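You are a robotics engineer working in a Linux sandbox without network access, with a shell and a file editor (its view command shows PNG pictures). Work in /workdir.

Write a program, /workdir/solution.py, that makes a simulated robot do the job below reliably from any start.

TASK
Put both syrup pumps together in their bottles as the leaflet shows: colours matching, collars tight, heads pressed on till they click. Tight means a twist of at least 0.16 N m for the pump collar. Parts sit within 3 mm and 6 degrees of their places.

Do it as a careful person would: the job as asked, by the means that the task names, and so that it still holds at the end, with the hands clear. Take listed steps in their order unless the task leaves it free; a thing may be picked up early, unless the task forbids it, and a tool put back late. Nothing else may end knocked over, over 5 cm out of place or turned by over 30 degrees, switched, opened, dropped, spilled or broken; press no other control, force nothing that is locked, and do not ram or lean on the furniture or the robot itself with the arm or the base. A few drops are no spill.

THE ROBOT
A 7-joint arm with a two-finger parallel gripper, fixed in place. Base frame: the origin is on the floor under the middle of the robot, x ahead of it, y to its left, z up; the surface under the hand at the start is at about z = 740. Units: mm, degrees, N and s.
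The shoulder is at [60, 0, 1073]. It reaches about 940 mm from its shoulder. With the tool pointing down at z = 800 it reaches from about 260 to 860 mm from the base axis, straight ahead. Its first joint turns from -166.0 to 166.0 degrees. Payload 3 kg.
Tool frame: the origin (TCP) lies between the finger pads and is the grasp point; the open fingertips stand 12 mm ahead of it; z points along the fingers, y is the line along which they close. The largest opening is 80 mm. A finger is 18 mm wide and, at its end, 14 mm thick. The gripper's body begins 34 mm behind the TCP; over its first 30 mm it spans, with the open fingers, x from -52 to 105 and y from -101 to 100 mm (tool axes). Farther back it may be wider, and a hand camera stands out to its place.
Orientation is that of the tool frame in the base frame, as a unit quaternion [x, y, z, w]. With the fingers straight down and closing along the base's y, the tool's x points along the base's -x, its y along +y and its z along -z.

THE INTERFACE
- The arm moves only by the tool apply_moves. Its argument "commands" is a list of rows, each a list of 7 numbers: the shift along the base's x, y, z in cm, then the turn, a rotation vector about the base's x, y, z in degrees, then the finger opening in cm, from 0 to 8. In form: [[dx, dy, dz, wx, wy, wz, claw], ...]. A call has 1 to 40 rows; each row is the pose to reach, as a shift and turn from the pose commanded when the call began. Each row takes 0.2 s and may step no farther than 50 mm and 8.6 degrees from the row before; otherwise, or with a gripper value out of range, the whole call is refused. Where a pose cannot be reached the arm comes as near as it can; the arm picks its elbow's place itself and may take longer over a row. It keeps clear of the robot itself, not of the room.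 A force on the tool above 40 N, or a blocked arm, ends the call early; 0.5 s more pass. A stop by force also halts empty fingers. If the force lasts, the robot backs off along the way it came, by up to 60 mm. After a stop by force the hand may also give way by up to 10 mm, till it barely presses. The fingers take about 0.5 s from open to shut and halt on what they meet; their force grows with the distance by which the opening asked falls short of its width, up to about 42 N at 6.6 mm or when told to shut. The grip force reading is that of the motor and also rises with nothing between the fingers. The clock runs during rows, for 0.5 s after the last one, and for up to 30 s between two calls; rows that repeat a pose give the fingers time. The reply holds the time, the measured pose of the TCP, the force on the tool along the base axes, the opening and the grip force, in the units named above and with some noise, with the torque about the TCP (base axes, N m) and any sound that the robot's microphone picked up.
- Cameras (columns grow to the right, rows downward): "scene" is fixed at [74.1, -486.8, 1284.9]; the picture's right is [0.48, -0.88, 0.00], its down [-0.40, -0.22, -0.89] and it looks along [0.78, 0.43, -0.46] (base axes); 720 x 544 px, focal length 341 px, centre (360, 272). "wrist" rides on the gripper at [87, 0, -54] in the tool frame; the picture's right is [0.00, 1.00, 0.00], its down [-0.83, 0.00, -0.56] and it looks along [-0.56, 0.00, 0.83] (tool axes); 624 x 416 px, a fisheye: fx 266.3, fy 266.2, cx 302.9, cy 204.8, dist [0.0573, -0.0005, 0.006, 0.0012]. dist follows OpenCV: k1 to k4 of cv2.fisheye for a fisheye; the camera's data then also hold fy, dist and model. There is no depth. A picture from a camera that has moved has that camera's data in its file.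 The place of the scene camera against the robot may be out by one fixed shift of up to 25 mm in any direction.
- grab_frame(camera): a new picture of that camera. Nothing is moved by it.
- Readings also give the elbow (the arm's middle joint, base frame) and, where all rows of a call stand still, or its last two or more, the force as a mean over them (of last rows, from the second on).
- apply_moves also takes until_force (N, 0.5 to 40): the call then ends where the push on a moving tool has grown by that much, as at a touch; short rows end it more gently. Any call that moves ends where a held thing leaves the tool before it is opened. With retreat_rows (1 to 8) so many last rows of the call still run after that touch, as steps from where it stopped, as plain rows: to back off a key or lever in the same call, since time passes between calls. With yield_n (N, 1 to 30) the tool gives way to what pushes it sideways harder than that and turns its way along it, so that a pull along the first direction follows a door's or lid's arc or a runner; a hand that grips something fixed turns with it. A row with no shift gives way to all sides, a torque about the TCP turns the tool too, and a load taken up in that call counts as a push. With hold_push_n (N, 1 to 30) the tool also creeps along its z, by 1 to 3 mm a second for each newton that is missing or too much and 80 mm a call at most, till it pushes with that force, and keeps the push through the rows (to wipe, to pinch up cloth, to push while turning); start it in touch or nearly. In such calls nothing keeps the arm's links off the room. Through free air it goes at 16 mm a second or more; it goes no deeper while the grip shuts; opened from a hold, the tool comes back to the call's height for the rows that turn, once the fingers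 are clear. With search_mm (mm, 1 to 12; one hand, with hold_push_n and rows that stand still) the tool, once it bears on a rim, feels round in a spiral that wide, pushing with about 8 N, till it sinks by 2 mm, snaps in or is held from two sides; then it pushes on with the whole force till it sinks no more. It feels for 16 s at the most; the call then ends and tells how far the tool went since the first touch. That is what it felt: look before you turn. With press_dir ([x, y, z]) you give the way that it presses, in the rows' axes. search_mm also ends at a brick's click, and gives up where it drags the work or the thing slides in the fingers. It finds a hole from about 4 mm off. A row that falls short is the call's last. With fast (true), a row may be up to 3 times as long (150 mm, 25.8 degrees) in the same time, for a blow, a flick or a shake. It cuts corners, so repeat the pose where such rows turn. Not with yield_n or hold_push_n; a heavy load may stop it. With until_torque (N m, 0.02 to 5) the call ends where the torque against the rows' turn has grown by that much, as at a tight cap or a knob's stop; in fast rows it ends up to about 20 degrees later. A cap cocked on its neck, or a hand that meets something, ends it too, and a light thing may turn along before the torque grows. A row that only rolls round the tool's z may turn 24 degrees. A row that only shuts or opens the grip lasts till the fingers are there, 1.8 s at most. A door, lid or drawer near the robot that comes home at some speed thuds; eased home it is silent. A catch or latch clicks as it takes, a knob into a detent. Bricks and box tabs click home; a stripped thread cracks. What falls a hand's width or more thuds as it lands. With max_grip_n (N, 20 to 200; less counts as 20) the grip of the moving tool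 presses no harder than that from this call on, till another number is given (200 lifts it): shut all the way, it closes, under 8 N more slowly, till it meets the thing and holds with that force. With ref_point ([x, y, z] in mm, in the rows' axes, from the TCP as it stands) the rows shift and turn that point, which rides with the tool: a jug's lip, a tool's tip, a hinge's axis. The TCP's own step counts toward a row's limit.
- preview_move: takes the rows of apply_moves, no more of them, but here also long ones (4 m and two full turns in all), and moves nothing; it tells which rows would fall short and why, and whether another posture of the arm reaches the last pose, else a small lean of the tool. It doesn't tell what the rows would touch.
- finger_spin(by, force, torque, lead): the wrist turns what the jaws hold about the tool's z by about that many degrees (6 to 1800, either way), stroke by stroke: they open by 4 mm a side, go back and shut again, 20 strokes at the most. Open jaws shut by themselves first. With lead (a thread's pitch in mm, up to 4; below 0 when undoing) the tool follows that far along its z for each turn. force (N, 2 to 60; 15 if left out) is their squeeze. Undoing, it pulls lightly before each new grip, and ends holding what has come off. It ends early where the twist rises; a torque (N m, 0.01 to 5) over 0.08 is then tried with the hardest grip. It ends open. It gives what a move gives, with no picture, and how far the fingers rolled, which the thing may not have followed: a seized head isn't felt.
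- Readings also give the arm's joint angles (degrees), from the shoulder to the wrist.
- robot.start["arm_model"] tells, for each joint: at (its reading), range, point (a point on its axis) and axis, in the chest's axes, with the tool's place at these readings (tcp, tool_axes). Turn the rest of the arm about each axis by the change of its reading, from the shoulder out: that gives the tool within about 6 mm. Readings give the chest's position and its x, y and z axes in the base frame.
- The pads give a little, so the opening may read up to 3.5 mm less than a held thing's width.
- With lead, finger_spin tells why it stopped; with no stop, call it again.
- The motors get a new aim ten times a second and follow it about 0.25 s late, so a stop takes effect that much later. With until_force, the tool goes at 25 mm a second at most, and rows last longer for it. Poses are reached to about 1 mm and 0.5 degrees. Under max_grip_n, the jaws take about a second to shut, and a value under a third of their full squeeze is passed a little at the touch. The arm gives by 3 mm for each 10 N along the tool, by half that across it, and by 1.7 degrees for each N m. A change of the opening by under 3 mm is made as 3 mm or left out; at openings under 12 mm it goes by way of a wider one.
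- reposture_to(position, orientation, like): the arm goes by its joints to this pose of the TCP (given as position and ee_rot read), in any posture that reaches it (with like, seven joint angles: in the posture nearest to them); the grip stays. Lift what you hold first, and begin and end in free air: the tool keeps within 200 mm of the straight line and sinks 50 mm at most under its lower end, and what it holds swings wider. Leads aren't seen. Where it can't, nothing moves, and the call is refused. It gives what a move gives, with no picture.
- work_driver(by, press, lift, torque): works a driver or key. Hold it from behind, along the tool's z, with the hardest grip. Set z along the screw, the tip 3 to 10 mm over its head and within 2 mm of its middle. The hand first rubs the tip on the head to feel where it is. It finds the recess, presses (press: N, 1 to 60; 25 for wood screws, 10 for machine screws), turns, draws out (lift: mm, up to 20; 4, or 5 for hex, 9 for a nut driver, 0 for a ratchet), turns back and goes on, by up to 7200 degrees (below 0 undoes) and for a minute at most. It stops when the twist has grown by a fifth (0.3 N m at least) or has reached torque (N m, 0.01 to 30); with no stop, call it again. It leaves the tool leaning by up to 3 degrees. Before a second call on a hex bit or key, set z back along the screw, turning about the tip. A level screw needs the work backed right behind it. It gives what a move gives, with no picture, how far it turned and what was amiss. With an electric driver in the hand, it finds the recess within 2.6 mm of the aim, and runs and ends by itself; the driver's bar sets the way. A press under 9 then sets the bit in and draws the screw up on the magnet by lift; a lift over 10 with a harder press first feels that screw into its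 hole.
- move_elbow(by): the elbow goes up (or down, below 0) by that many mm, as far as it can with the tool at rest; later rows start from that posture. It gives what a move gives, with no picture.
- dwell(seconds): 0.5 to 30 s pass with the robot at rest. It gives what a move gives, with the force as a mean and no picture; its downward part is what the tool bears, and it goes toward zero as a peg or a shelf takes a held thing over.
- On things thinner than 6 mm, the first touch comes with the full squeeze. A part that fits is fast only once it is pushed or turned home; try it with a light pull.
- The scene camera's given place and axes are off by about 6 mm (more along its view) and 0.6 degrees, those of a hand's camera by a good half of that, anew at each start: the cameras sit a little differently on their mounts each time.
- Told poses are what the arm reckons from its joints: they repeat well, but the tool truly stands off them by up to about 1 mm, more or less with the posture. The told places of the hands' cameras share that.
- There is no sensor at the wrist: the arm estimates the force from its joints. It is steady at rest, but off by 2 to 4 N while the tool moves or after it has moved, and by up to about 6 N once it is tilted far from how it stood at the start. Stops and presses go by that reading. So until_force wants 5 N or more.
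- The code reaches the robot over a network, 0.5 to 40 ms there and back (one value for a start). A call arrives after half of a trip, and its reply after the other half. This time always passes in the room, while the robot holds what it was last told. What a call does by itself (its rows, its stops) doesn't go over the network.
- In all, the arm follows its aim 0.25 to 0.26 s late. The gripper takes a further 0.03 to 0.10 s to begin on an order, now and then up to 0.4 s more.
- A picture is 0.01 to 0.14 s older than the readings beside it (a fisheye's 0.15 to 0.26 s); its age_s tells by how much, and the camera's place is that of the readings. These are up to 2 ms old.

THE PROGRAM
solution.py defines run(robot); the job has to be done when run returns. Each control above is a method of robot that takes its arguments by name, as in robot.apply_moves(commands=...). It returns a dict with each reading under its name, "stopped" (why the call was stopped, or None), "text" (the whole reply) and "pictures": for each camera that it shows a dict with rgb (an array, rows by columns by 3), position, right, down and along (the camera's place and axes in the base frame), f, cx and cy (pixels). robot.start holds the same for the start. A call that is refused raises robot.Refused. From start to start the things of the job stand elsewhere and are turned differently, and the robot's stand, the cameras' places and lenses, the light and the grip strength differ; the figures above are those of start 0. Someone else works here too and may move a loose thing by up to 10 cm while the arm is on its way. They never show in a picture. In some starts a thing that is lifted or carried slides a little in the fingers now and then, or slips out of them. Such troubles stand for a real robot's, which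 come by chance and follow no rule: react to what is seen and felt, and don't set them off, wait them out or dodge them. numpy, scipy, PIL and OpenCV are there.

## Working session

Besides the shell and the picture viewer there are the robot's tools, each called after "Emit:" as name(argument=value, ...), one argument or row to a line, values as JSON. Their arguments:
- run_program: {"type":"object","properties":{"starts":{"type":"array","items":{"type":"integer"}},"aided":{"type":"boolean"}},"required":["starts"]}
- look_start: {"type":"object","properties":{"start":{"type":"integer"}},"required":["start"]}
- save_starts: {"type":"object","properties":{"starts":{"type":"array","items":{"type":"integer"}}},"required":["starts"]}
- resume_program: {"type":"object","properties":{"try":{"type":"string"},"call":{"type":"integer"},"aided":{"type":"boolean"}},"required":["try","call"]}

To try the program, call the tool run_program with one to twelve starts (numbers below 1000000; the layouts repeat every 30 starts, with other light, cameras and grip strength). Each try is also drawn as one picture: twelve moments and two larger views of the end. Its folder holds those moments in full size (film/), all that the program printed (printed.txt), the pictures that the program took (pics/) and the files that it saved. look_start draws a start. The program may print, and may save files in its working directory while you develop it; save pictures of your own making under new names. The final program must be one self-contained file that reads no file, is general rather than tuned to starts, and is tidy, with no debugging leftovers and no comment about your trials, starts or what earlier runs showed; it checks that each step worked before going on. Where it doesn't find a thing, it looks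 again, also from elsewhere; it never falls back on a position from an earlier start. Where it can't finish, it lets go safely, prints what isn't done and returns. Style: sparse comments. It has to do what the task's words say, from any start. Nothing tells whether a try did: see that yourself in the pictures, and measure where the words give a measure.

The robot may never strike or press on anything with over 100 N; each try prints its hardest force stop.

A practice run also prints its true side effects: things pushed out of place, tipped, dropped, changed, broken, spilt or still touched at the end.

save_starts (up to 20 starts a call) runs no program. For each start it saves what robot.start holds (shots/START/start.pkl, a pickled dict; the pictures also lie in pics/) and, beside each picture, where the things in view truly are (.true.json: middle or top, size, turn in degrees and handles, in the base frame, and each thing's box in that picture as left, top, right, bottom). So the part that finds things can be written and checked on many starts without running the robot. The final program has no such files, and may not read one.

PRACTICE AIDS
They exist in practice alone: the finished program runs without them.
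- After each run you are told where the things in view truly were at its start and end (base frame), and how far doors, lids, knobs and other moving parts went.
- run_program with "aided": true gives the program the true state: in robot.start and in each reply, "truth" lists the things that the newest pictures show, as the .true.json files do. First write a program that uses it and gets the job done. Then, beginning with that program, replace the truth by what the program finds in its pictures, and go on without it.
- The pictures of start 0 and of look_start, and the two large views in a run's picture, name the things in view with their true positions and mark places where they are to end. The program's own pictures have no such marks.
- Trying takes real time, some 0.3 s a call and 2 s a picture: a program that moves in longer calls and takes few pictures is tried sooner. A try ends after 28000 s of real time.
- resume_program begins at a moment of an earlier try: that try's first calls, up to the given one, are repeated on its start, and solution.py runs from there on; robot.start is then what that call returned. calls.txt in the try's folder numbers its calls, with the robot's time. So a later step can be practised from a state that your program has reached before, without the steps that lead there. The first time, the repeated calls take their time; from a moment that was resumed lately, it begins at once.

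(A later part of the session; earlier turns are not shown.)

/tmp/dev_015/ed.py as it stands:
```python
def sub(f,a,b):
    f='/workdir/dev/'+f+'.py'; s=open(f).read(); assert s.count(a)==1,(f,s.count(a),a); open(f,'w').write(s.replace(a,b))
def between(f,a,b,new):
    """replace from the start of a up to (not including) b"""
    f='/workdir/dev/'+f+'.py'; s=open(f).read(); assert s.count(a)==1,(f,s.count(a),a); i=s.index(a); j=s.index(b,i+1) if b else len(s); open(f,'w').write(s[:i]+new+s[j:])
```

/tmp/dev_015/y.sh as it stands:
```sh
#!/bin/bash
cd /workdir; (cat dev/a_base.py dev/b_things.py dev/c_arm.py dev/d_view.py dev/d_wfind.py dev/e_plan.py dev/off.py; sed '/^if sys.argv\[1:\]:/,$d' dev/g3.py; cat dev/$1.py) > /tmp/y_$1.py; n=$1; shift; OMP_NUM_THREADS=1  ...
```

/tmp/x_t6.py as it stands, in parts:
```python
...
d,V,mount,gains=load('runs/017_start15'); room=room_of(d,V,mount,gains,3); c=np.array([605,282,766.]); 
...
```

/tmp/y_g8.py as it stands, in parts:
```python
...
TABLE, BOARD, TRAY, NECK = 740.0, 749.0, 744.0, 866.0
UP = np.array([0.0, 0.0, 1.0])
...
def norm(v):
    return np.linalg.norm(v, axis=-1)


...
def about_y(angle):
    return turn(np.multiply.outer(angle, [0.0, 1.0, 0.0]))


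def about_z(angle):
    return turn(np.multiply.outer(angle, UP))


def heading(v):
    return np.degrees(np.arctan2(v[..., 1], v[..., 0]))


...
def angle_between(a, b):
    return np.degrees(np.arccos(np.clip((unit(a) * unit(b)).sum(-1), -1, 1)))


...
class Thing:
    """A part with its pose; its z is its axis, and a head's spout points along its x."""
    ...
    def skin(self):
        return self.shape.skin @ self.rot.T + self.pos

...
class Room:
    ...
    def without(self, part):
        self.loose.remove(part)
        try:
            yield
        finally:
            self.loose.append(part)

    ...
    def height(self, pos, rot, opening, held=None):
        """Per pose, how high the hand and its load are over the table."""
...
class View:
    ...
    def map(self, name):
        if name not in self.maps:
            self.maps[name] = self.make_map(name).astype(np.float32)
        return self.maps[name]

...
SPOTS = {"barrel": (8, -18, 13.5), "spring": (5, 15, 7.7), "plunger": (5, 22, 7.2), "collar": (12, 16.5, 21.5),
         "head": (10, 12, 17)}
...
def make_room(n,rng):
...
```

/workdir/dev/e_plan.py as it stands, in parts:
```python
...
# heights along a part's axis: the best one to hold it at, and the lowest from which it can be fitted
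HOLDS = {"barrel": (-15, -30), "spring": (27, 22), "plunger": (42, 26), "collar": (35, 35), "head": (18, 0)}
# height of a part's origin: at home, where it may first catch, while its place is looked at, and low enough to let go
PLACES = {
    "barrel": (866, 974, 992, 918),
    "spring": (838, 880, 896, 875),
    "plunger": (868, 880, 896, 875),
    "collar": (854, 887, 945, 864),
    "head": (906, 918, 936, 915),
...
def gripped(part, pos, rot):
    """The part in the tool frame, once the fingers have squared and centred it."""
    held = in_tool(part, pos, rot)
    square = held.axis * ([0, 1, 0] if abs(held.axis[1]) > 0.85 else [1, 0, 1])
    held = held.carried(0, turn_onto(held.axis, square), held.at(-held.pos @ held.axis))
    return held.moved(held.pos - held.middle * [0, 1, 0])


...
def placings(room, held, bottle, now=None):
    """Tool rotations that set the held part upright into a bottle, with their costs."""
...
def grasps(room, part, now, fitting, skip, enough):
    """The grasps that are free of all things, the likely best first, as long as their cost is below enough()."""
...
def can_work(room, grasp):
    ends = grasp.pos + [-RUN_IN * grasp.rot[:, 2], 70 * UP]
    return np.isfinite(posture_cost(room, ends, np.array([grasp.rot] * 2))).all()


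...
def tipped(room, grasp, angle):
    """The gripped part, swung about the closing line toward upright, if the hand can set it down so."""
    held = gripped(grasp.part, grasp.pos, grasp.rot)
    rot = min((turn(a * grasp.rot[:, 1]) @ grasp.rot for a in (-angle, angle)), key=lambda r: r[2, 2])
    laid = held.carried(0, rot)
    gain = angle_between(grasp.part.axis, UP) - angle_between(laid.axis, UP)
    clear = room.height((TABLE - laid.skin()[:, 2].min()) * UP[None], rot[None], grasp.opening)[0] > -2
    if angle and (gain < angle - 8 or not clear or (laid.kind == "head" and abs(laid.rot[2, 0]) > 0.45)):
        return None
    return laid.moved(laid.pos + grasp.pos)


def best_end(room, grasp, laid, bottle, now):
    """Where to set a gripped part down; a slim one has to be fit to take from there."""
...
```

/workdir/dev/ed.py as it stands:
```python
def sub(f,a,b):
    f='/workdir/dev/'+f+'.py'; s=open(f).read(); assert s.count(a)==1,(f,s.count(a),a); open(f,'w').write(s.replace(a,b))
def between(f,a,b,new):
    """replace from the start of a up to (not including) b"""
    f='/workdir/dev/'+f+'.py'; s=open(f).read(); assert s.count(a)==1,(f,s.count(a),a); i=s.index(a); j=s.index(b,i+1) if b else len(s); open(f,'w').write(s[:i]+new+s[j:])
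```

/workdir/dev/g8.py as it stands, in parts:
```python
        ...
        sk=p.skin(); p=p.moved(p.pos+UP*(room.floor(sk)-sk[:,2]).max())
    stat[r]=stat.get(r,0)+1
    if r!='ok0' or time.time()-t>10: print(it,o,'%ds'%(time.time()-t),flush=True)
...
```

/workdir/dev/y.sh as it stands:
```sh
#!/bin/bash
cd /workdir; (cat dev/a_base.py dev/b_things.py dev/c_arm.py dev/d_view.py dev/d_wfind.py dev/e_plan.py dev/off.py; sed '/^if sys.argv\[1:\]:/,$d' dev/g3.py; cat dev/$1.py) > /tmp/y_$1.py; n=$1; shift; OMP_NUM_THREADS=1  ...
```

```bash
cd /workdir; cat dev/c_arm.py
```

```text
# ---------------------------------------------------------------- arm

class Kinematics:
    def __init__(self, start):
        model, axes = start["arm_model"], np.array(start["chest axes"])
        self.at, self.limits = np.array(model["at"]), np.array(model["range"])
        self.points = start["chest position"] + np.array(model["point"]) @ axes
        self.axes = unit(np.array(model["axis"]) @ axes)
        self.tcp = start["chest position"] + np.array(model["tcp"]) @ axes
        self.rot = Rotation.from_matrix((np.array(model["tool_axes"]) @ axes).T).as_matrix()
        self.shoulder = self.points[0]

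    def forward(self, q):
        """Tool positions and rotations, joint points and joint axes for rows of joint angles."""
        rot, shift = np.tile(np.eye(3), (len(q), 1, 1)), np.zeros((len(q), 3))
        points, axes = [], []
        for point, axis, angle in zip(self.points, self.axes, (q - self.at).T):
            points.append(rot @ point + shift)
            axes.append(rot @ axis)
            rot = rot @ turn(angle[:, None] * axis)
            shift = points[-1] - rot @ point
        return rot @ self.tcp + shift, rot @ self.rot, np.stack(points, 1), np.stack(axes, 1)

    def toward(self, q, pos, rot):
        """How far the tool misses some poses, the Jacobians and their inverses."""
        p, r, points, axes = self.forward(q)
        miss = np.hstack([(pos - p) / 300, np.radians(turn_of(rot @ r.transpose(0, 2, 1)))])
        jac = np.concatenate([np.cross(axes, p[:, None] - points) / 300, axes], 2)
        return miss, jac, jac @ np.linalg.inv(jac.transpose(0, 2, 1) @ jac + 2e-4 * np.eye(6))

    def spare(self, q):
        return np.minimum(q - self.limits[:, 0], self.limits[:, 1] - q).min(1)

    def solve(self, pos, rot, roll=None):
        """Elbow-up joint angles, and the degrees that they have to spare (below 0: out of reach)."""
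        q = np.tile([0.0, 20, 0, 100, 0, 60, 0], (len(pos), 1))
        q[:, 0] = heading(pos - 150 * rot[:, :, 2] - self.shoulder)
        low, high = self.limits.T.copy()
        low[3], low[6], high[6] = 30, -1e3, 1e3
        q[:, 6] = turn_of(self.forward(q)[1].transpose(0, 2, 1) @ rot)[:, 2]
        for step in range(28):
            miss, jac, inverse = self.toward(q, pos, rot)
            wish = np.zeros_like(q)
            if step < 20:
                wish[:, 2] = -0.5 * q[:, 2]
                wish = np.radians(wish + np.maximum(low + 15 - q, 0) - np.maximum(q - high + 15, 0))
            miss_left = miss - (wish[:, None] @ jac)[:, 0]
            change = np.degrees((inverse @ miss_left[..., None])[..., 0] + wish)
            q = np.clip(q + change / np.maximum(1, np.abs(change).max(1, keepdims=True) / 20), low, high)
        roll = self.limits[6].mean() if roll is None else roll
        q[:, 6] = roll + wrap(q[:, 6] - roll)
        return q, np.where(norm(miss) < 0.002, np.minimum(self.spare(q), q[:, 3] - 30), -1.0)

    def drift(self, q, pos, rot):
        """The postures that the arm takes by itself along a row of poses."""
        postures = [q]
        for p, r in zip(pos, rot):
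            miss, _, inverse = self.toward(postures[-1][None], p, r)
            postures.append(postures[-1] + np.degrees(inverse[0] @ miss[0]))
        return np.array(postures[1:])


def hand_boxes(opening, camera=True, fingers=True):
    """Centres and half sizes of boxes round the hand in the tool frame, with room to spare."""
    w = opening / 2
    boxes = [(-20.5, 20.5, -104, 104, -80, -32), (-33, 33, -106, 106, -130, -72)]
    if camera:
        boxes += [(-55, -20, -22, 22, -95, -42), (72, 116, -19, 19, -90, -43), (25, 90, -12, 12, -104, -62)]
    if fingers:
        for a, b, z0, z1, x in ((w, w + 15, -9, 12.5, 10), (w + 8, w + 22, -17, -7, 11), (w + 3, w + 29, -34, -16, 12)):
            boxes += [(-x, x, a, b, z0, z1), (-x, x, -b, -a, z0, z1)]
    boxes = np.array(boxes, float).reshape(-1, 3, 2)
    return boxes.mean(2), (boxes[..., 1] - boxes[..., 0]) / 2


def box_gap(cloud, pos, rot, centres, halves, far):
    """Per tool pose, the distance of boxes that ride on the tool from a cloud of points."""
    low, high = (centres - halves).min(0) - far, (centres + halves).max(0) + far
    reach = norm(np.maximum(-low, high))
    cloud = cloud[((cloud > pos.min(0) - reach) & (cloud < pos.max(0) + reach)).all(1)]
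    cloud = np.vstack([cloud, [0, 0, 0]]).astype(np.float32)[None]
    centres, halves = (v.T[..., None].astype(np.float32) for v in (centres, halves))
    gap = np.full(len(pos), far)
    for i, (p, r) in enumerate(zip(pos, rot)):
        near = cv2.transform(cloud, np.column_stack([r.T, -p @ r]))
        x, y, z = np.abs(near[cv2.inRange(near, low, high) > 0].T.copy()[:, None] - centres) - halves
        gap[i] = np.maximum(np.maximum(x, y), z).min(initial=far)
    return gap


class Room:
    """What stands on the table, for keeping clear of it."""

    def __init__(self, start):
        self.kin, self.lens = Kinematics(start), np.array(start["pictures"]["scene"]["position"])
        self.board = self.tray = self.plate = self.leaflet = None
        self.stacks, self.holders, self.loose, self.last_seen = {}, [], [], {}

    @property
    def slabs(self):
        return [slab for slab in (self.plate, self.tray, self.board) if slab is not None]

    @property
    def things(self):
        return [t for stack in self.stacks.values() for t in stack] + self.holders + self.loose

    @property
    def bottles(self):
        return [stack[0] for stack in self.stacks.values()]

    @property
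    def stand(self):
        """The bottles, followed by what shows on them."""
        return self.bottles + [t for stack in self.stacks.values() for t in stack[1:] if t.kind != "spring"]

    def set_stand(self, things):
        """Puts the bottles in new places; what is fitted in them goes along."""
        for new in things[:2]:
            old, *fitted = self.stacks.get(new.colour, [new])
            fitted = [t.carried(new.pos - old.pos, new.rot @ old.rot.T, old.pos) for t in fitted]
            self.stacks[new.colour] = [new, *fitted]
        self.plate = Slab(*stand_pose(things), (240, 120), TRAY)

    def set_board(self, board):
        self.board, self.holders = board, holders(board)

    def forget(self, part):
        self.loose = [t for t in self.loose if t is not part]
        self.last_seen[part.kind, part.colour] = part.middle

    @contextlib.contextmanager
    def without(self, part):
        self.loose.remove(part)
        try:
            yield
        finally:
            self.loose.append(part)

    def besides(self, *things):
        return [t for t in self.things if t not in things]

    def floor(self, points, margin=0.0):
        z = np.full(points.shape[:-1], TABLE)
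        for slab in self.slabs:
            z = np.where(slab.outside(points) < margin, slab.top, z)
        return z

    def points(self, skip=()):
        parts = [t.skin() for t in self.besides(*skip)] + [self.lens + 25 * np.vstack([np.eye(3), -np.eye(3)])]
        if self.leaflet is not None:
            parts += [leaflet_skin(self.leaflet), self.tray.rim(4) + 9 * UP, self.board.rim(4)]
        return np.concatenate(parts)

    def height(self, pos, rot, opening, held=None):
        """Per pose, how high the hand and its load are over the table."""
        centres, halves = hand_boxes(opening)
        corners = (centres[:, None] + halves[:, None] * list(itertools.product((-1, 1), repeat=3))).reshape(-1, 3)
        if held is not None:
            corners = np.vstack([corners, held.skin()[::7]])
        corners = corners @ rot.transpose(0, 2, 1) + pos[:, None]
        return (corners[..., 2] - self.floor(corners, 1.0)).min(1)

    def hand_gap(self, pos, rot, opening, skip=(), held=None, far=30.0):
        """Per pose, the distance of the hand and its load from all things."""
        centres, halves = hand_boxes(opening)
        if held is not None:
            radius, height = np.array([(r, h) for r, a, b in held.shape.solid
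                                       for h in np.linspace(a, b, int((b - a) / 12) + 2)]).T
            centres = np.vstack([centres, held.at(height)])
            halves = np.vstack([halves, np.outer(radius + 28 * (held.kind == "head"), np.ones(3))])
        return box_gap(self.points(skip), pos, rot, centres, halves, far)

    def arm_gap(self, q):
        """Per posture, the distance of wrist and forearm from all things and the table."""
        pos, rot, joints, axes = self.kin.forward(q)
        wrist, elbow, z = joints[:, 5], joints[:, 3], rot[:, :, 2]
        back = axes[:, 4] * np.sign(((elbow - wrist) * axes[:, 4]).sum(1, keepdims=True))
        balls = [(pos - 140 * z, 56), (pos - 200 * z, 56), (pos - 245 * z, 52), (pos + rot @ [-45, -45, -140], 40)]
        balls += [(wrist + t * back, 60) for t in (0, 190, 250, 310)]
        for side in (-1, 1):
            balls += [(wrist + 75 * side * axes[:, 5] + t * back, r) for t, r in ((0, 58), (70, 50), (130, 50))]
            balls += [(elbow + 52 * side * axes[:, 3], 62), ((elbow + wrist + 310 * back) / 2 + 30 * side * axes[:, 3], 60)]
        cloud = self.points()
        cloud = cloud[cloud[:, 2] > 790][::2]
        gaps = []
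        for centre, radius in balls:
            squares = (centre ** 2).sum(1)[:, None] + (cloud ** 2).sum(1) - 2 * centre @ cloud.T
            gaps.append(np.minimum(np.sqrt(np.abs(squares.min(1))), centre[:, 2] - 780) - radius)
        return np.min(gaps, 0)

    def gap(self, q, opening, held=None):
        pos, rot = self.kin.forward(q)[:2]
        return np.min([self.hand_gap(pos, rot, opening, held=held), self.height(pos, rot, opening, held),
                       self.arm_gap(q)], 0)

    def route(self, start, goal, opening, held=None):
        """Joint angles along a free way between two postures."""
        ends = np.array([start, goal])
        pos, rot = self.kin.forward(ends)[:2]
        end_gap = self.gap(ends, opening, held)
        stops = [[start], [goal]]
        for side in (0, 1):
            inward = unit((self.kin.shoulder - pos[side]) * [1, 1, 0])
            rise, pull = grid([60, 130, 220, 320], [0, 40, 100])
            q, spare = self.kin.solve(pos[side] + rise[:, None] * UP + pull[:, None] * inward,
                                      np.tile(rot[side], (len(rise), 1, 1)), ends[side, 6])
            for h in np.unique(rise):
                stops[side] += list(q[(rise == h) & (spare > 2)][:1])
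        best = (-np.inf, None)
        for i, j in sorted(itertools.product(range(len(stops[0])), range(len(stops[1]))), key=sum):
            knots = stops[0][:i + 1] + stops[1][j::-1]
            path = np.vstack([np.linspace(a, b, int((np.abs(b - a) / [2, 2, 3, 2, 5, 4, 6]).max()) + 2)[1:]
                              for a, b in zip(knots, knots[1:])])
            away = norm(self.kin.forward(path)[0][:, None] - pos)
            gap = self.gap(path, opening, held)
            slack = (gap - np.minimum(24, (end_gap + 0.15 * away).min(1))).min()
            if slack > -3:
                return path
            if (gap > np.minimum(8, (end_gap + 0.05 * away).min(1)) - 3).all() and slack > best[0] + 1:
                best = (slack, path)
        if best[1] is None:
            raise Unreachable("no free way for the arm")
        return best[1]


class Arm:
    def __init__(self, robot, room):
        self.robot, self.room, self.kin = robot, room, room.kin
        self.held = self.grip = None
        self.read(robot.start)
        self.opening = min(80.0, self.width)

    def read(self, reply):
        self.reply = reply
        self.pos = np.array(reply["position"], float)
        self.rot = Rotation.from_quat(reply["ee_rot"]).as_matrix()
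        self.aim = self.pos, self.rot
        self.q = np.array(reply["joint angles"], float)
        self.force = np.array(reply.get("mean force", reply["contact_force"]), float)
        self.width = reply["width"]
        if self.held is not None and self.width < min(self.grip - 3, 5):
            part, self.held = self.held.carried(self.pos, self.rot), None
            log("DROP", reply["stopped"], self.pos, self.width)
            self.room.last_seen[part.kind, part.colour] = part.middle
            raise Dropped(f"the {part} slipped out")
        return reply["stopped"]

    def rows(self, poses, pressing=False, **options):
        """Runs one row for each pose; tells why they were stopped, if they were."""
        p0, r0 = self.aim
        commands = [[*map(float, (p - p0) / 10), *map(float, turn_of(r @ r0.T)), self.opening / 10] for p, r in poses]
        stopped = self.read(self.robot.apply_moves(commands=commands, **options))
        p, r = poses[-1]
        if not stopped and (pressing or norm(self.pos - p) < 2):
            # the commanded pose is not told, so its estimate is drawn toward the measured one
            trust = 0 if pressing else 0.25
            self.aim = p + trust * (self.pos - p), turn(trust * turn_of(self.rot @ r.T)) @ r
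        log("  rows", len(poses), options or "", self.pos, "off", self.pos - p, "F", self.force, "w", self.width, "t", self.reply["clock"], (stopped or "")[:90], self.reply.get("heard", ""))
        return stopped

    def follow(self, poses, step=45.0, **options):
        """Moves through the poses and rests at the last."""
        fine, (p0, r0) = [], self.aim
        for p1, r1 in poses:
            swing = turn_of(r1 @ r0.T)
            n = int(max(norm(p1 - p0) / step, norm(swing) / 8) * 4) + 1
            fine += [(p0 + (p1 - p0) * k / n, turn(swing * k / n) @ r0) for k in range(1, n + 1)]
            p0, r0 = p1, r1
        batch = []
        for pose, after in zip(fine, fine[1:] + [None]):
            p0, r0 = batch[-1] if batch else self.aim
            if after and norm(after[0] - p0) < step and norm(turn_of(after[1] @ r0.T)) < 8:
                continue
            batch.append(pose)
            if after is None or len(batch) >= 38 or norm(turn_of(pose[1] @ self.aim[1].T)) > 165:
                stopped = self.rows(batch if after else batch + [pose], **options)
                if stopped or norm(self.pos - pose[0]) > 12:
                    return stopped or "fell short"
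                batch = []
        return None

    def line(self, pos, rot=None, **options):
        return self.follow([(np.array(pos, float), self.aim[1] if rot is None else rot)], **options)

    def shift(self, by, **options):
        return self.line(self.aim[0] + by, **options)

    def travel(self, pos, rot):
        """Goes to a pose by a free way; where the elbow would stray, it is set right in free air."""
        room, kin = self.room, self.kin
        goal, spare = kin.solve(pos[None], rot[None])
        if spare[0] < 0:
            raise Unreachable("a place is out of reach")
        here, spare = kin.solve(self.pos[None], self.rot[None], self.q[6])
        width = self.opening if self.held is None else self.width
        path = room.route(here[0] if spare[0] > 0 else self.q, goal[0], width, self.held)
        while len(path):
            ps, rs = kin.forward(path)[:2]
            ps[-1], rs[-1] = pos, rot
            real, cut = kin.drift(self.q, ps, rs), len(path)
            astray = (room.arm_gap(real) < np.minimum(room.arm_gap(path), 45) - 7) | (kin.spare(real) < 2)
            astray |= np.abs(real - path)[:, 2] > 30
            if astray.any():
                free = np.flatnonzero(room.gap(path, width, self.held) > 20)
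                cut = free[free <= astray.argmax()].max(initial=free.min(initial=cut))
            stopped = self.follow(list(zip(ps, rs))[:cut + 1])
            if stopped:
                self.rows([self.aim] * 2)
                raise Moved(f"the arm was held up ({stopped})")
            log("  travel planned", path[min(cut, len(path) - 1)].round(), "got", self.q.round(), "gap", room.arm_gap(self.q[None]))
            if cut < len(path):
                self.set_posture(path[cut])
            path = path[cut + 1:]
        if norm(self.pos - pos) > 1.5:
            self.line(pos, rot)
        if norm(self.pos - pos) > 5 or norm(turn_of(rot @ self.rot.T)) > 3:
            raise Trouble("the arm fell short")

    def set_posture(self, q):
        pos, rot = self.aim
        with contextlib.suppress(self.robot.Refused):
            self.read(self.robot.reposture_to(position=pos.tolist(), like=q.tolist(),
                                              orientation=Rotation.from_matrix(rot).as_quat().tolist()))
        log("  posture", self.q.round(), self.pos - pos, self.reply["clock"], self.reply["stopped"])

    def fingers(self, opening, **options):
        self.opening = float(opening)
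        return self.rows([self.aim] * 2, **options)
```

```bash
cd /workdir; cat dev/d_wfind.py
```

```text
# ---------------------------------------------------------------- finding

def blur(image, size):
    """A Gaussian blur that passes over blanks."""
    known = np.isfinite(image).astype(np.float32)
    return cv2.GaussianBlur(np.nan_to_num(image), (0, 0), size) / (cv2.GaussianBlur(known, (0, 0), size) + 1e-6)


def from_above(views, images, centre, half, step, heights, spot=None):
    """The images merged into one plan of a square; with a spot size, only spots that large remain."""
    across = np.arange(-half, half + 1, step, dtype=float)
    points = np.stack(np.meshgrid(centre[0] + across, centre[1] + across, indexing="ij"), -1)
    total, count = 0, 1e-3
    for (view, image), z in itertools.product(zip(views, images), heights):
        layer = np.dstack([points, np.full(points.shape[:2], z)])
        value, distance = pick(image, view.project(layer)), norm(layer - view.eye)
        weight = np.isfinite(value) * ramp((view.eye[2] - z) / distance, 0.3, 0.6) * 300 / distance / len(heights)
        if spot:
            value = np.clip(blur(value, spot / step) - blur(value, 3.5 * spot / step), -0.3, 0.7)
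        total, count = total + weight * np.nan_to_num(value), count + weight
    return points, (total / (count + 0.15)).astype(np.float32)


def best_placing(points, plans, templates, yaws):
    """Where and how turned the templates, lists of offsets and weights, gather most from the plans."""
    step, best = points[1, 0, 0] - points[0, 0, 0], (-np.inf, None, None)
    for yaw in yaws:
        score = 0
        for plan, (offsets, weights) in zip(plans, templates):
            cells = np.rint((offsets @ about_z(yaw).T)[:, :2] / step).astype(int)
            size = np.abs(cells).max()
            kernel = np.zeros((2 * size + 1,) * 2, np.float32)
            np.add.at(kernel, tuple((cells + size).T), weights)
            score = score + cv2.filter2D(plan, -1, kernel, borderType=cv2.BORDER_CONSTANT)
        if score.max() > best[0]:
            best = (score.max(), points.reshape(-1, 2)[score.argmax()], yaw)
    return best


def find_stand(views, centre, half):
    plans = [from_above(views, [v.masked(colour) for v in views], centre, half, 5, (822,))
             for colour in ("red", "green")]
    ring = level(np.arange(0, 360, 15.0))
    templates = [(np.vstack([r * ring for r in (20, 32, 62)]) + [side, 0, 0], np.repeat([1, 1, -1], 24) / 96)
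                 for side in (-62, 62)]
    score, centre, yaw = best_placing(plans[0][0], [p for _, p in plans], templates, np.arange(0, 360, 4.0))
    log("stand", score, centre, yaw)
    return fit_stand(views, bottles_at(centre, yaw), 12) if score > 0.5 else None


def fit_stand(views, things, reach, others=()):
    """Fits the two bottles, and the parts that follow them in the list, as one body."""
    centre = (things[0].pos + things[1].pos) / 2
    return fit(views, lambda x: [t.carried([*x[:2], 0], about_z(x[2]), centre) for t in things],
               (reach, reach, reach / 2), others, reach * np.array([1, 0.7, 0.5, 0.4]))


def calibrate(views, bottles):
    """Finds the camera's mount together with the bottles."""
    (centre, yaw), mount = stand_pose(bottles), views[0].mount

    def model(x):
        mount[:] = x[:6]
        return bottles_at(centre + x[6:8], yaw + x[8])

    bottles = fit(views, model, (6, 6, 6, 0.4, 0.4, 0.4, 8, 8, 4), reaches=(14, 10, 7, 5, 4, 3, 2, 1.5, 1, 1))
    for view in views:
        view.maps.clear()
    return bottles


def find_slab(views, cue, top, centre):
    images, yaw = [v.masked(cue) for v in views], 0
    for half, step, yaws, width in ((600, 5, np.arange(0, 180, 2.0), 5), (260, 2, np.arange(-2, 2.1, 0.5), 2.5)):
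        points, plan = from_above(views, images, centre, half, step, (750,))
        bands = [Slab((0, 0), 0, (300 + 2 * d, 280 + 2 * d), 0).rim(10) for d in (-40, -14, -width, width, 14)]
        weights = np.concatenate([np.full(len(b), w / len(b) / 3) for b, w in zip(bands, (1, 1, 1, -1, -1))])
        score, centre, yaw = best_placing(points, [plan], [(np.vstack(bands), weights)], yaw + yaws)
    log("slab", cue, score, centre, yaw)
    return Slab(centre, yaw, (300, 280), top) if score > 0.3 else None


def fit_board(views, rough, turns=(0, 90, 180, 270)):
    """The board's exact place and its way round, by the holders on it."""
    found = []
    for yaw in rough.yaw + np.array(turns):
        fixed = fit(views, lambda x: holders(Slab(rough.centre[:2] + x[:2], yaw + x[2], (300, 280), BOARD)), (6, 6, 2),
                    reaches=(10, 7, 5, 3, 2))
        found.append((support(fixed, views)[0], len(found), fixed))
    log("board", [round(f[0], 2) for f in found])
    share, _, fixed = max(found)
    yaw = heading(fixed[0].pos - fixed[4].pos)
    centre = (fixed[0].pos + fixed[1].pos) / 2 - 80 * level(yaw)
    return Slab(centre, yaw, (300, 280), BOARD) if share > 0.35 else None


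def find_leaflet(views, board, stand):
    """The leaflet stands behind the work, on the side of the board's tubes."""
    slopes = []
    for view in views:
        light = cv2.GaussianBlur(view.map("pale"), (0, 0), 1.2)
        slope = np.dstack([cv2.Sobel(light, -1, 1, 0), cv2.Sobel(light, -1, 0, 1)]) / 8
        slopes.append(slope / (norm(slope)[..., None] + 0.08) * view.map("open")[..., None])
    centre = board.at(270.0, (np.append(stand, 0) - board.centre) @ level(board.yaw + 90), 0.0)
    yaw, score = board.yaw + 180, 0
    for half, step, swing in ((150, 5, 8), (8, 2, 2)):
        shifts = np.stack(grid(*[np.arange(-half, half + 1.0, step)] * 2, [0.0]), 1)
        found = []
        for a in yaw + np.linspace(-swing, swing, 9):
            points, outward = (v[16::2] for v in leaflet_edges(Slab(centre, a, (193, 420), 1005)))
            total, count = 0, 10
            for view, slope in zip(views, slopes):
                along = view.project(points + np.cross(outward, np.cross(outward[0], outward[8]))) - view.project(points)
                pixels = view.project(points + shifts[:, None])
                total = total + np.abs((pick(slope, pixels) * (unit(along)[:, ::-1] * [1, -1])).sum(-1)).sum(1)
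                count = count + pick(view.map("open"), pixels).sum(1)
            found.append(((total / count).max(), a, (total / count).argmax()))
        score, yaw, i = max(found)
        centre = centre + shifts[i]
    log("leaflet", score)
    return Slab(centre, yaw, (193, 420), 1005) if score > 0.3 else None


# size of the spot that a part makes, its height on the axis, and its axis' height when it lies
SPOTS = {"barrel": (8, -18, 13.5), "spring": (5, 15, 7.7), "plunger": (5, 22, 7.2), "collar": (12, 16.5, 21.5),
         "head": (10, 12, 17)}


def resting(room, kind, colour, place):
    """The ways in which a part may rest at a place, each as a list of poses."""
    _, height, lift = SPOTS[kind]
    ground = np.array([*place[:2], room.floor(place)])
    yaws = np.arange(0, 180 if kind == "spring" else 360, {"barrel": 6.0, "head": 10.0}.get(kind, 15.0))
    ways = [[Thing(kind, ground + lift * UP - height * level(a), about_z(a) @ about_y(90) @ about_z(roll), colour)
             for a in yaws] for roll in ((73, -73) if kind == "head" else [0])]
    if kind != "barrel":
        ways.append([Thing(kind, ground, about_z(a), colour) for a in (yaws if kind == "head" else [0.0])])
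    if kind == "head":
        ways.append([head.flipped() for head in ways[-1]])
    return ways


def search(views, images, poses, shifts):
    """Scores of the poses, each with its own shifts, by how much the part stands out along its outline."""
    pos, rot, shape = np.array([p.pos for p in poses]), np.array([p.rot for p in poses]), poses[0].shape
    middle = np.array([p.middle for p in poses])[:, None]
    total, count = 0, 0
    for view, image in zip(views, images):
        local, normals, _, outline = shape.contour(((view.eye - pos)[:, None] @ rot)[:, 0], 5.0)
        distance = norm(middle[0, 0] - view.eye)
        moves = (view.project(middle + shifts) - view.project(middle))[:, :, None]
        inner, outer = (pick(image, view.project((local + d * normals) @ rot.transpose(0, 2, 1) + pos[:, None])[:, None]
                             + moves) for d in (-2.8, 2.2 + distance / 300))
        contrast = np.clip(inner - outer, -0.5, 1)
        weight = outline[:, None] / outline.sum(1)[:, None, None] * 300 / distance
        total = total + (weight * np.nan_to_num(contrast)).sum(2)
        count = count + (weight * np.isfinite(contrast)).sum(2)
    return total / ((count if shape.spout is None else count.max()) + 0.4)


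def best_pose(views, images, poses):
    kind = poses[0].kind
    along, across = grid(np.arange(-28.0, 29, 4) if kind == "barrel" else np.arange(-12.0, 13, 3), np.arange(-12.0, 13, 3))
    yaws = np.array([heading(p.axis) for p in poses])[:, None]
    shifts = along[:, None] * level(yaws) + across[:, None] * level(yaws + 90)
    scores = search(views, images, poses, shifts)
    i, j = np.unravel_index(scores.argmax(), scores.shape)
    part = poses[i].carried(shifts[i, j], np.eye(3))
    lying, across = abs(part.axis[2]) < 0.7, np.cross(UP, part.axis)
    swings = itertools.product([0, -4, 4][:1 + 2 * (lying or kind == "head")], [0, -7, 7][:1 + 2 * lying],
                               [0, -14, 14][:1 + 2 * (lying and kind == "head")])
    poses = [part.carried(0, about_z(a) @ turn(b * across) @ turn(c * part.axis), part.at(SPOTS[kind][1]))
             for a, b, c in swings]
    shifts = np.stack(grid(*[np.arange(-4.5, 5, 1.5)] * 2, [-6.0, -3, 0, 3] if len(views) > 1 else [0.0]), 1)
    scores = search(views, images, poses, np.tile(shifts, (len(poses), 1, 1))) - np.abs(shifts[:, 2]) / 300
    i, j = np.unravel_index(scores.argmax(), scores.shape)
    score, part = scores[i, j], poses[i].carried(shifts[j], np.eye(3))
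    if kind == "spring" and abs(part.axis[2]) < 0.7:
        # a long edge scores as well beyond the ends
        score -= max(0, search(views, images, [part], np.outer([-32, 32], part.axis)[None]).max())
    return score, part


def settle(room, part, views, others):
    """The exact pose of a part that rests on the table."""
    if abs(part.axis[2]) < 0.95:
        options = dict(shifts=(5, 5, 3), turns=(5, 5, 5), others=others, pivot=part.at(SPOTS[part.kind][1]))
        part = adjust(part, views, **options)
        slides = (0, -6, 6, -12, 12, -18, 18)[:7 if part.kind == "barrel" else 3]
        return likeliest([part.moved(part.at(s)) for s in slides], views, reaches=(4, 2.5, 1.5, 1), **options)[1]
    spin = (0, 0, 8 * (part.kind == "head"))
    part = adjust(part, views, (5, 5, 4 * (len(views) > 1)), spin, others)
    drops = room.floor(part.pos + 4 * level(np.arange(0, 360, 45.0))) - part.skin()[:, 2].min()
    part = adjust(part.carried(drops[np.abs(drops).argmin()] * UP, np.eye(3)), views, (3, 3, 0), spin, others,
                  reaches=(3, 2, 1))
    share = support([part], views, others)[0]
    if share < 0.75 and part.kind in ("collar", "head") and len(views) > 1:
        # it may stand aslant on an edge
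        aslant = [part.carried(3 * UP, turn(12 * level(a)), part.middle) for a in range(0, 360, 90)]
        part = max((share + 0.12, part), likeliest(aslant, views, (4, 4, 4), (10, 10, spin[2]), others),
                   key=lambda f: f[0])[1]
    return part


def coils(view, spring):
    """How clearly a picture shows stripes of the spring's pitch on it."""
    side = heading((view.eye - spring.pos) @ spring.rot)
    a, h = np.meshgrid(side + np.arange(-60, 61, 12.0), np.arange(1, 29.1, 0.5), indexing="ij")
    pixels = view.project((7 * level(a) + h[..., None] * UP) @ spring.rot.T + spring.pos).astype(np.float32)
    light = cv2.remap(view.map("light"), pixels[..., 0], pixels[..., 1], cv2.INTER_CUBIC)
    light -= ndimage.gaussian_filter1d(light, 4, 1)
    return 1.4 * np.abs((light * np.exp(2j * np.pi * h / 4.5)).mean(1)).mean() / (light.std() + 0.02)


def holed(views, collar):
    """How well the pictures bear out that the small hole is in a collar's top, from -1 to 1."""
    r, a = grid((1.5, 4, 12, 15), np.arange(0, 360, 15.0))
    total, count, face = 0, 0.2, (r[:, None] * level(a)) @ collar.rot.T
    for view, (height, side) in itertools.product(views, ((0, -1), (33, 1))):
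        middle = collar.at(height)
        weight = ramp(side * unit(view.eye - middle) @ collar.axis, 0.25, 0.55)
        weight *= pick(view.map("open"), view.project(middle))
        light = pick(view.map("light"), view.project(middle + face))
        dark = np.percentile(light[r > 8], 25) - np.percentile(light[r < 8], 15)
        if weight: log('mouth', '%d:%.2f' % (height, dark))
        total, count = total + side * weight * (2 * ramp(dark, 0.15, 0.4) - 1), count + weight
    return total / count


def clutter(view, barrel):
    """How much fine detail a picture shows in a barrel's mouth."""
    light = cv2.GaussianBlur(view.map("light"), (0, 0), 0.8) - cv2.GaussianBlur(view.map("light"), (0, 0), 2.5)
    r, a = grid(np.arange(1.0, 7), np.arange(0, 360, 10.0))
    return pick(light, view.project(barrel.at(14) + r[:, None] * level(a))).std()


def nearest_views(views, place, count=5):
    worth = [pick(v.map("open"), v.project(place)) / norm(v.eye - place) for v in views]
    return [views[i] for i in np.argsort(worth)[::-1][:count] if worth[i] > 0]


class Hunt:
    """The search for one kind of part in some pictures."""

    def __init__(self, room, views, kind, colour):
        self.room, self.views, self.kind, self.colour, self.others = room, views, kind, colour, room.things
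        cue = cue_of(Thing(kind, UP, None, colour))
        alike = [t for t in self.others if colour in (None, t.colour)]
        sheet = leaflet_edges(room.leaflet, 6, 30 if colour else 0)[0]
        self.images = {v: v.masked(cue, alike, sheet) for v in views}

    def places(self, centre, half):
        """Where something like the part shows within a square, the likeliest first."""
        points, plan = from_above(self.views, self.images.values(), centre, half, 4, (754, 766), SPOTS[self.kind][0])
        plan[np.abs(norm(points - self.room.kin.shoulder[:2]) - 600) > 370] = 0
        peaks = (plan == ndimage.maximum_filter(plan, 7)) & (plan > 0.04)
        worth = plan[peaks] / (1 + (norm(points[peaks] - centre[:2]) / 400) ** 2)
        found = []
        for place in points[peaks][np.argsort(-worth)[:10]]:
            score, part = max(self.poses(np.append(place, 760)), key=lambda f: f[0], default=(0, None))
            if score > 0.15:
                found.append((score / (1 + (norm(place - centre[:2]) / 700) ** 2), part.at(SPOTS[self.kind][1])))
        return [place for _, place in sorted(found, key=lambda f: -f[0])]

    def poses(self, place):
        views = nearest_views(self.views, place)
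        return [best_pose(views, [self.images[v] for v in views], poses)
                for poses in resting(self.room, self.kind, self.colour, place) if views]

    def judge(self, place):
        """The part's likeliest pose at a place, and a mark for it: the higher, the surer it is there."""
        best, poses, views = (0, None), self.poses(place), nearest_views(self.views, place)
        if self.kind == "collar":
            poses += [(score, part.flipped()) for score, part in poses]
        for score, part in poses:
            if score > 0.6 * max(s for s, _ in poses):
                part = settle(self.room, part, views, self.others)
                if not self.colour and any(t.blocks(part.middle, part.middle[None] + 0.1, 1) for t in self.room.loose):
                    continue
                mark = score + support([part], views, self.others)[0] + 0.07 * (abs(part.axis[2]) > 0.9)
                if self.kind == "spring":
                    mark += np.mean([coils(view, part) for view in views[:2]]) + 0.2
                if self.kind == "collar":
                    mark += 0.15 * (holed(views, part) - 0.6)
                mark += 0.15 * (self.kind == "head")
                log("     judge", part, part.middle, part.axis * 10, "%.2f %.2f" % (score, mark))
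                best = max(best, (mark, part), key=lambda f: f[0])
        return best
```

```bash
cd /workdir/dev; python - <<'E'
from ed import *
sub('e_plan','"head": (18, 0)}','"head": (18, -6)}')
E
cd ..; (timeout 500 dev/y.sh g8 11 16 head > /tmp/a.txt 2>&1 &) ; timeout 500 dev/y.sh g8 12 16 head; sleep 5; cat /tmp/a.txt
```

```text
0 17 head r732 d207 [179] move10 [89] move7 [89] move7 [89] move7 [89] move7 64s
4 13 head r688 d94 [89] move11 [89] fit24/50 3s
5 23 head r603 d319 [89] move7 [89] move7 [89] move7 [89] move7 [89] move7 52s
7 29 head r811 d315 [89] move7 [89] move7 [89] move7 [89] move7 [89] move7 32s
8 28 head r522 d83 [89] FAIL 1s
9  3 head r788 d87 [89] move11 [90] fit20/-60 4s
10 17 head r646 d88 [179] move13 [89] move7 [89] move7 [89] move7 [89] move7 45s
11 13 head r538 d89 [89] move17 [89] move7 [89] move7 [89] move7 [89] move7 51s
12  7 head r609 d65 [89] FAIL 1s
13  2 head r715 d298 [89] move15 [90] move7 [90] move7 [90] move7 [90] move7 39s
14 22 head r823 d103 [89] move11 [90] fit22/-75 3s
15 14 head r588 d146 [89] move8 [89] move8 [89] move7 [89] move7 [89] move7 27s
{'loop': 7, 'ok0': 4, 'ok1': 3, 'fail': 2}
0  3 head r668 d132 [179] move12 [89] move8 [89] move8 [89] move8 [89] move8 31s
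1 16 head r726 d104 [89] move8 [89] move7 [89] move7 [89] move7 [89] move7 30s
3 10 head r630 d98 [179] move12 [89] fit19/50 3s
4  8 head r679 d76 [0] FAIL 1s
5 25 head r697 d125 [179] move13 [89] fit16/70 5s
7 27 head r760 d195 [89] move7 [89] move7 [89] move7 [89] move7 [89] move7 45s
8 13 head r752 d207 [89] move7 [89] fit24/50 4s
10  3 head r688 d138 [179] move12 [89] move7 [89] move7 [89] move7 [89] move7 52s
12 15 head r649 d129 [89] move8 [89] move7 [89] move7 [89] move7 [89] move7 56s
13  9 head r711 d291 [89] move8 [89] move7 [89] move7 [89] move7 [89] move7 46s
14 10 head r672 d204 [179] move10 [89] fit19/50 6s
15 13 head r704 d193 [89] move13 [90] move7 [90] move7 [90] move7 [90] move7 39s
{'loop': 7, 'ok0': 4, 'ok1': 4, 'fail': 1}
```

```bash
cd /workdir; cat > dev/g9.py <<'E'
rng=np.random.default_rng(1); q=np.array([0,20,0,100,0,60,0.])
def log(*a): pass
for n in map(int,sys.argv[1:]):
    room=make_room(n,rng); room.loose=[]
    for c in ('red','green'):
        b=room.stacks[c][0]
        for k in list(PLACES)[:4]: room.stacks[c].append(Thing(k,[*b.pos[:2],PLACES[k][0]],b.rot))
    for col in ('red','green'):
      b=room.stacks[col][0]
      for roll in (73,-73):
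        p=Thing('head',room.tray.centre+[0,0,744+17],about_z(30)@about_y(90)@about_z(roll),col)
        room.loose=[p]; res={}
        for g,lean in grasps(room,p,q,True,[p],lambda:25):
            if lean in res and res[lean][0]<=g.cost: continue
            held=gripped(p,g.pos,g.rot)
            res[lean]=(g.cost,placings(room,held,b)[1].min(),(g.pos-p.pos)@p.axis)
        print(n,col,roll,' '.join('%d:%.0f+%.0f(h%d)'%(k,*v) for k,v in sorted(res.items())))
E
timeout 500 dev/y.sh g9 17 23 2
```

```text
17 red 73 -70:25+inf(h0) 60:23+inf(h-1) 65:19+inf(h-1) 70:16+inf(h0) 75:16+inf(h0) 80:17+inf(h0) 85:17+inf(h0) 90:18+inf(h0)
17 red -73 -75:25+inf(h0) -70:24+inf(h0) -65:25+inf(h-1) 60:22+inf(h-1) 65:18+inf(h-1) 70:16+inf(h0) 75:16+inf(h0) 80:17+inf(h0) 85:17+inf(h0) 90:18+inf(h0)
17 green 73 -70:25+1(h0) 60:23+inf(h-1) 65:19+inf(h-1) 70:16+inf(h0) 75:16+inf(h0) 80:17+inf(h0) 85:17+inf(h0) 90:18+inf(h0)
17 green -73 -75:25+inf(h0) -70:24+inf(h0) -65:25+inf(h-1) 60:22+inf(h-1) 65:18+inf(h-1) 70:16+inf(h0) 75:16+inf(h0) 80:17+inf(h0) 85:17+inf(h0) 90:18+inf(h0)
23 red 73 -90:20+inf(h0) -85:20+inf(h0) -80:19+inf(h0) -75:19+inf(h0) -70:19+inf(h0) -65:19+inf(h-1) -60:20+inf(h-1) 45:20+inf(h-1) 50:18+inf(h-1) 55:17+inf(h-1) 60:17+inf(h-1) 65:16+inf(h-1) 70:16+inf(h0) 75:16+inf(h0) 80:17+inf(h0) 85:17+inf(h0) 90:18+inf(h0)
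23 red -73 -90:20+inf(h0) -85:20+inf(h0) -80:19+inf(h0) -75:19+inf(h0) -70:19+inf(h0) -65:19+inf(h-1) -60:20+inf(h-1) 45:20+inf(h-1) 50:18+inf(h-1) 55:17+inf(h-1) 60:17+inf(h-1) 65:16+inf(h-1) 70:16+inf(h0) 75:16+inf(h0) 80:17+inf(h0) 85:17+inf(h0) 90:18+inf(h0)
23 green 73 -90:20+inf(h0) -85:20+inf(h0) -80:19+inf(h0) -75:19+inf(h0) -70:19+inf(h0) -65:19+inf(h-1) -60:20+inf(h-1) 45:20+inf(h-1) 50:18+inf(h-1) 55:17+inf(h-1) 60:17+inf(h-1) 65:16+inf(h-1) 70:16+inf(h0) 75:16+inf(h0) 80:17+inf(h0) 85:17+inf(h0) 90:18+inf(h0)
23 green -73 -90:20+inf(h0) -85:20+inf(h0) -80:19+inf(h0) -75:19+inf(h0) -70:19+inf(h0) -65:19+inf(h-1) -60:20+6(h-1) 45:20+inf(h-1) 50:18+inf(h-1) 55:17+inf(h-1) 60:17+inf(h-1) 65:16+inf(h-1) 70:16+inf(h0) 75:16+inf(h0) 80:17+inf(h0) 85:17+inf(h0) 90:18+inf(h0)
2 red 73 -90:21+inf(h0) 90:18+inf(h0)
2 red -73 -90:21+inf(h0) 90:18+inf(h0)
2 green 73 -90:21+inf(h0) 90:18+inf(h0)
2 green -73 -90:21+inf(h0) 90:18+inf(h0)
```

```bash
cd /workdir/dev; python - <<'E'
from ed import *
sub('e_plan','"head": (18, -6)}','"head": (18, 4)}')
sub('e_plan','''    clear = room.height((TABLE - laid.skin()[:, 2].min()) * UP[None], rot[None], grasp.opening)[0] > -2
    if angle and (gain < angle - 8 or not clear or (laid.kind == "head" and abs(laid.rot[2, 0]) > 0.45)):
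''','''    fall = -room.height((TABLE - laid.skin()[:, 2].min()) * UP[None], rot[None], grasp.opening)[0]
    if angle and (gain < angle - 8 or fall > 15 or (laid.kind == "head" and abs(laid.rot[2, 0]) > 0.45)):
''')
E
cd ..; (timeout 500 dev/y.sh g8 11 16 head > /tmp/a.txt 2>&1 &) ; timeout 500 dev/y.sh g8 12 16 head; sleep 5; cat /tmp/a.txt
```

```text
0 17 head r732 d207 [179] move9 [179] move2 [179] move2 [179] move2 [179] move2 76s
2 12 head r586 d95 [89] move14 [0] fit1/0 1s
4 13 head r688 d94 [89] move11 [89] move13 [0] fit1/0 5s
5 23 head r603 d319 [89] move15 [0] fit2/0 3s
7 29 head r811 d315 [89] move15 [0] fit2/5 2s
8 28 head r522 d83 [89] FAIL 0s
9  3 head r788 d87 [89] move11 [90] move11 [0] fit1/0 5s
10 17 head r646 d88 [179] move12 [89] move7 [89] move7 [89] move7 [89] move7 35s
11 13 head r538 d89 [89] move17 [89] move10 [0] fit1/0 5s
12  7 head r609 d65 [89] FAIL 1s
13  2 head r715 d298 [89] move21 [0] fit12/-25 3s
14 22 head r823 d103 [89] move11 [90] move17 [0] fit1/0 7s
15 14 head r588 d146 [89] move8 [89] move15 [0] fit1/0 6s
{'loop': 2, 'ok0': 3, 'ok1': 4, 'ok2': 5, 'fail': 2}
0  3 head r668 d132 [179] move11 [89] move7 [89] move7 [89] move7 [89] move7 37s
1 16 head r726 d104 [89] move8 [89] move7 [89] move7 [89] move7 [89] move7 36s
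3 10 head r630 d98 [179] move11 [89] move20 [0] fit1/0 7s
4  8 head r679 d76 [0] FAIL 1s
5 25 head r697 d125 [179] move11 [89] move7 [89] move7 [89] move7 [89] move7 36s
7 27 head r760 d195 [89] move7 [89] move7 [89] move7 [89] move7 [89] move7 30s
8 13 head r752 d207 [89] move7 [89] move12 [0] fit1/0 4s
10  3 head r688 d138 [179] move11 [89] move17 [0] fit1/0 6s
11  3 head r628 d338 [89] move11 [0] fit1/0 1s
```

```bash
cd /workdir; cat > dev/g9.py <<'E'
rng=np.random.default_rng(1); q=np.array([0,20,0,100,0,60,0.])
def log(*a): pass
for n in map(int,sys.argv[2:]):
    room=make_room(n,rng); room.loose=[]; kind=sys.argv[1]
    b=room.stacks['red'][0]
    for roll in (73,-73)[:1+(kind=='head')]:
      o=[]
      for yaw in range(0,360,30):
        p=Thing(kind,room.tray.centre+[0,0,744+SPOTS[kind][2]],about_z(yaw+heading(room.tray.centre))@about_y(90)@about_z(roll),'red')
        room.loose=[p]; res=[]; tilts=[]; lim=[35]
        for g,lean in grasps(room,p,q,False,[],lambda:lim[0]):
            laid=tipped(room,g,72)
            if laid and can_work(room,g):
                res.append((g.cost,g,laid)); lim[0]=min(lim[0],g.cost+1)
        if res:
            c,g,laid=min(res,key=lambda r:r[0])
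            with room.without(p): e=best_end(room,g,laid,b,q)
            o.append('%d:%d/%d%s%s'%(yaw,c,angle_between(g.rot[:,2],-UP),'c' if g.rot[2,0]<0 else 'b','' if e else '!'))
        else: o.append('%d:-'%yaw)
      print(n,int(norm(room.tray.centre)),roll,' '.join(o),flush=True)
E
(timeout 500 dev/y.sh g9 head 17 3 16 > /tmp/a.txt 2>&1 &); sleep 1; timeout 500 dev/y.sh g9 collar 17 3 29; sleep 20; cat /tmp/a.txt
```

```text
17 775 73 0:2/5c! 30:6/11c! 60:4/30b 90:1/5c! 120:1/5c! 150:1/5c! 180:1/5c! 210:1/5c! 240:1/5c! 270:1/5c! 300:2/5c! 330:2/5c!
3 693 73 0:2/5c! 30:1/30b 60:1/30b 90:2/30b 120:1/5c! 150:1/5c! 180:1/5c! 210:1/5c! 240:1/5c! 270:1/5c! 300:1/30b 330:1/30b
29 815 73 0:5/0b! 30:11/12c! 60:10/0c! 90:1/5c! 120:1/5c! 150:1/5c! 180:1/5c! 210:1/5c! 240:1/5c! 270:1/5c! 300:3/7c! 330:7/7c!
17 775 73 0:22/20c 30:15/20c 60:24/45b 90:13/20c 120:10/20c 150:10/20c 180:10/20c 210:10/20c 240:10/20c 270:10/20c 300:10/20c 330:11/20c
17 775 -73 0:21/20c 30:15/20c 60:- 90:13/20c 120:10/20c 150:10/20c 180:10/20c 210:10/20c 240:10/20c 270:10/20c 300:10/20c 330:11/20c
3 693 73 0:11/20c 30:13/20c 60:15/45b 90:15/45b 120:10/20c 150:10/20c 180:10/20c 210:10/20c 240:10/20c 270:10/20c 300:10/20c 330:11/20c
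3 693 -73 0:11/20c 30:13/20c 60:15/45b 90:15/45b 120:10/20c 150:10/20c 180:10/20c 210:10/20c 240:10/20c 270:10/20c 300:10/20c 330:11/20c
16 787 73 0:- 30:- 60:- 90:13/20c 120:10/20c 150:11/20c 180:10/20c 210:10/20c 240:10/20c 270:10/20c 300:10/20c 330:16/20c
16 787 -73 0:- 30:- 60:- 90:13/20c 120:10/20c 150:11/20c 180:10/20c 210:10/20c 240:10/20c 270:10/20c 300:10/20c 330:17/20c
] move18 [0] fit1/0 3s
{'loop': 5, 'ok0': 3, 'ok2': 4, 'fail': 1, 'ok1': 3}
```

```bash
cd /workdir/dev; python - <<'E'
from ed import *
sub('e_plan','''    if angle and (gain < angle - 8 or fall > 15 or (laid.kind == "head" and abs(laid.rot[2, 0]) > 0.45)):
''','''    steep = angle_between(rot[:, 2], -UP) > 54 or (laid.kind == "head" and abs(laid.rot[2, 0]) > 0.45)
    if angle and (gain < angle - 8 or steep or fall > (15 if laid.kind == "head" else 3)):
''')
sub('g8',"    stat[r]=stat.get(r,0)+1","    if r=='loop': pickle.dump((room,p,b),open('/tmp/loop8_%s_%d.pkl'%(sys.argv[1],it),'wb'))\n    stat[r]=stat.get(r,0)+1")
E
cd ..; (timeout 300 dev/y.sh g8 11 6 head > /tmp/a.txt 2>&1 &) ; timeout 400 dev/y.sh g9 collar 17 3 29; sleep 45; cat /tmp/a.txt; ls /tmp/loop8*
```

```text
17 775 73 0:- 30:8/20c 60:7/36b 90:3/35b 120:2/20c 150:4/20c 180:3/20c 210:1/20c 240:2/20c 270:2/20c 300:2/20c 330:6/20c
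3 693 73 0:2/20c 30:5/20c 60:3/35b 90:3/35b 120:3/20c 150:3/20c 180:1/20c 210:1/20c 240:2/20c 270:2/20c 300:2/20c 330:2/20c
0  3 head r668 d132 [179] move11 [89] move7 [89] move7 [89] move7 [89] move7 44s
1 16 head r726 d104 [89] move8 [89] move7 [89] move7 [89] move7 [89] move7 39s
3 10 head r630 d98 [179] move11 [89] move20 [0] fit1/0 11s
4  8 head r679 d76 [0] FAIL 1s
5 25 head r697 d125 [179] move11 [89] move7 [89] move7 [89] move7 [89] move7 48s
{'loop': 3, 'ok0': 1, 'ok2': 1, 'fail': 1}
/tmp/loop8_11_0.pkl
/tmp/loop8_11_1.pkl
/tmp/loop8_11_5.pkl
```

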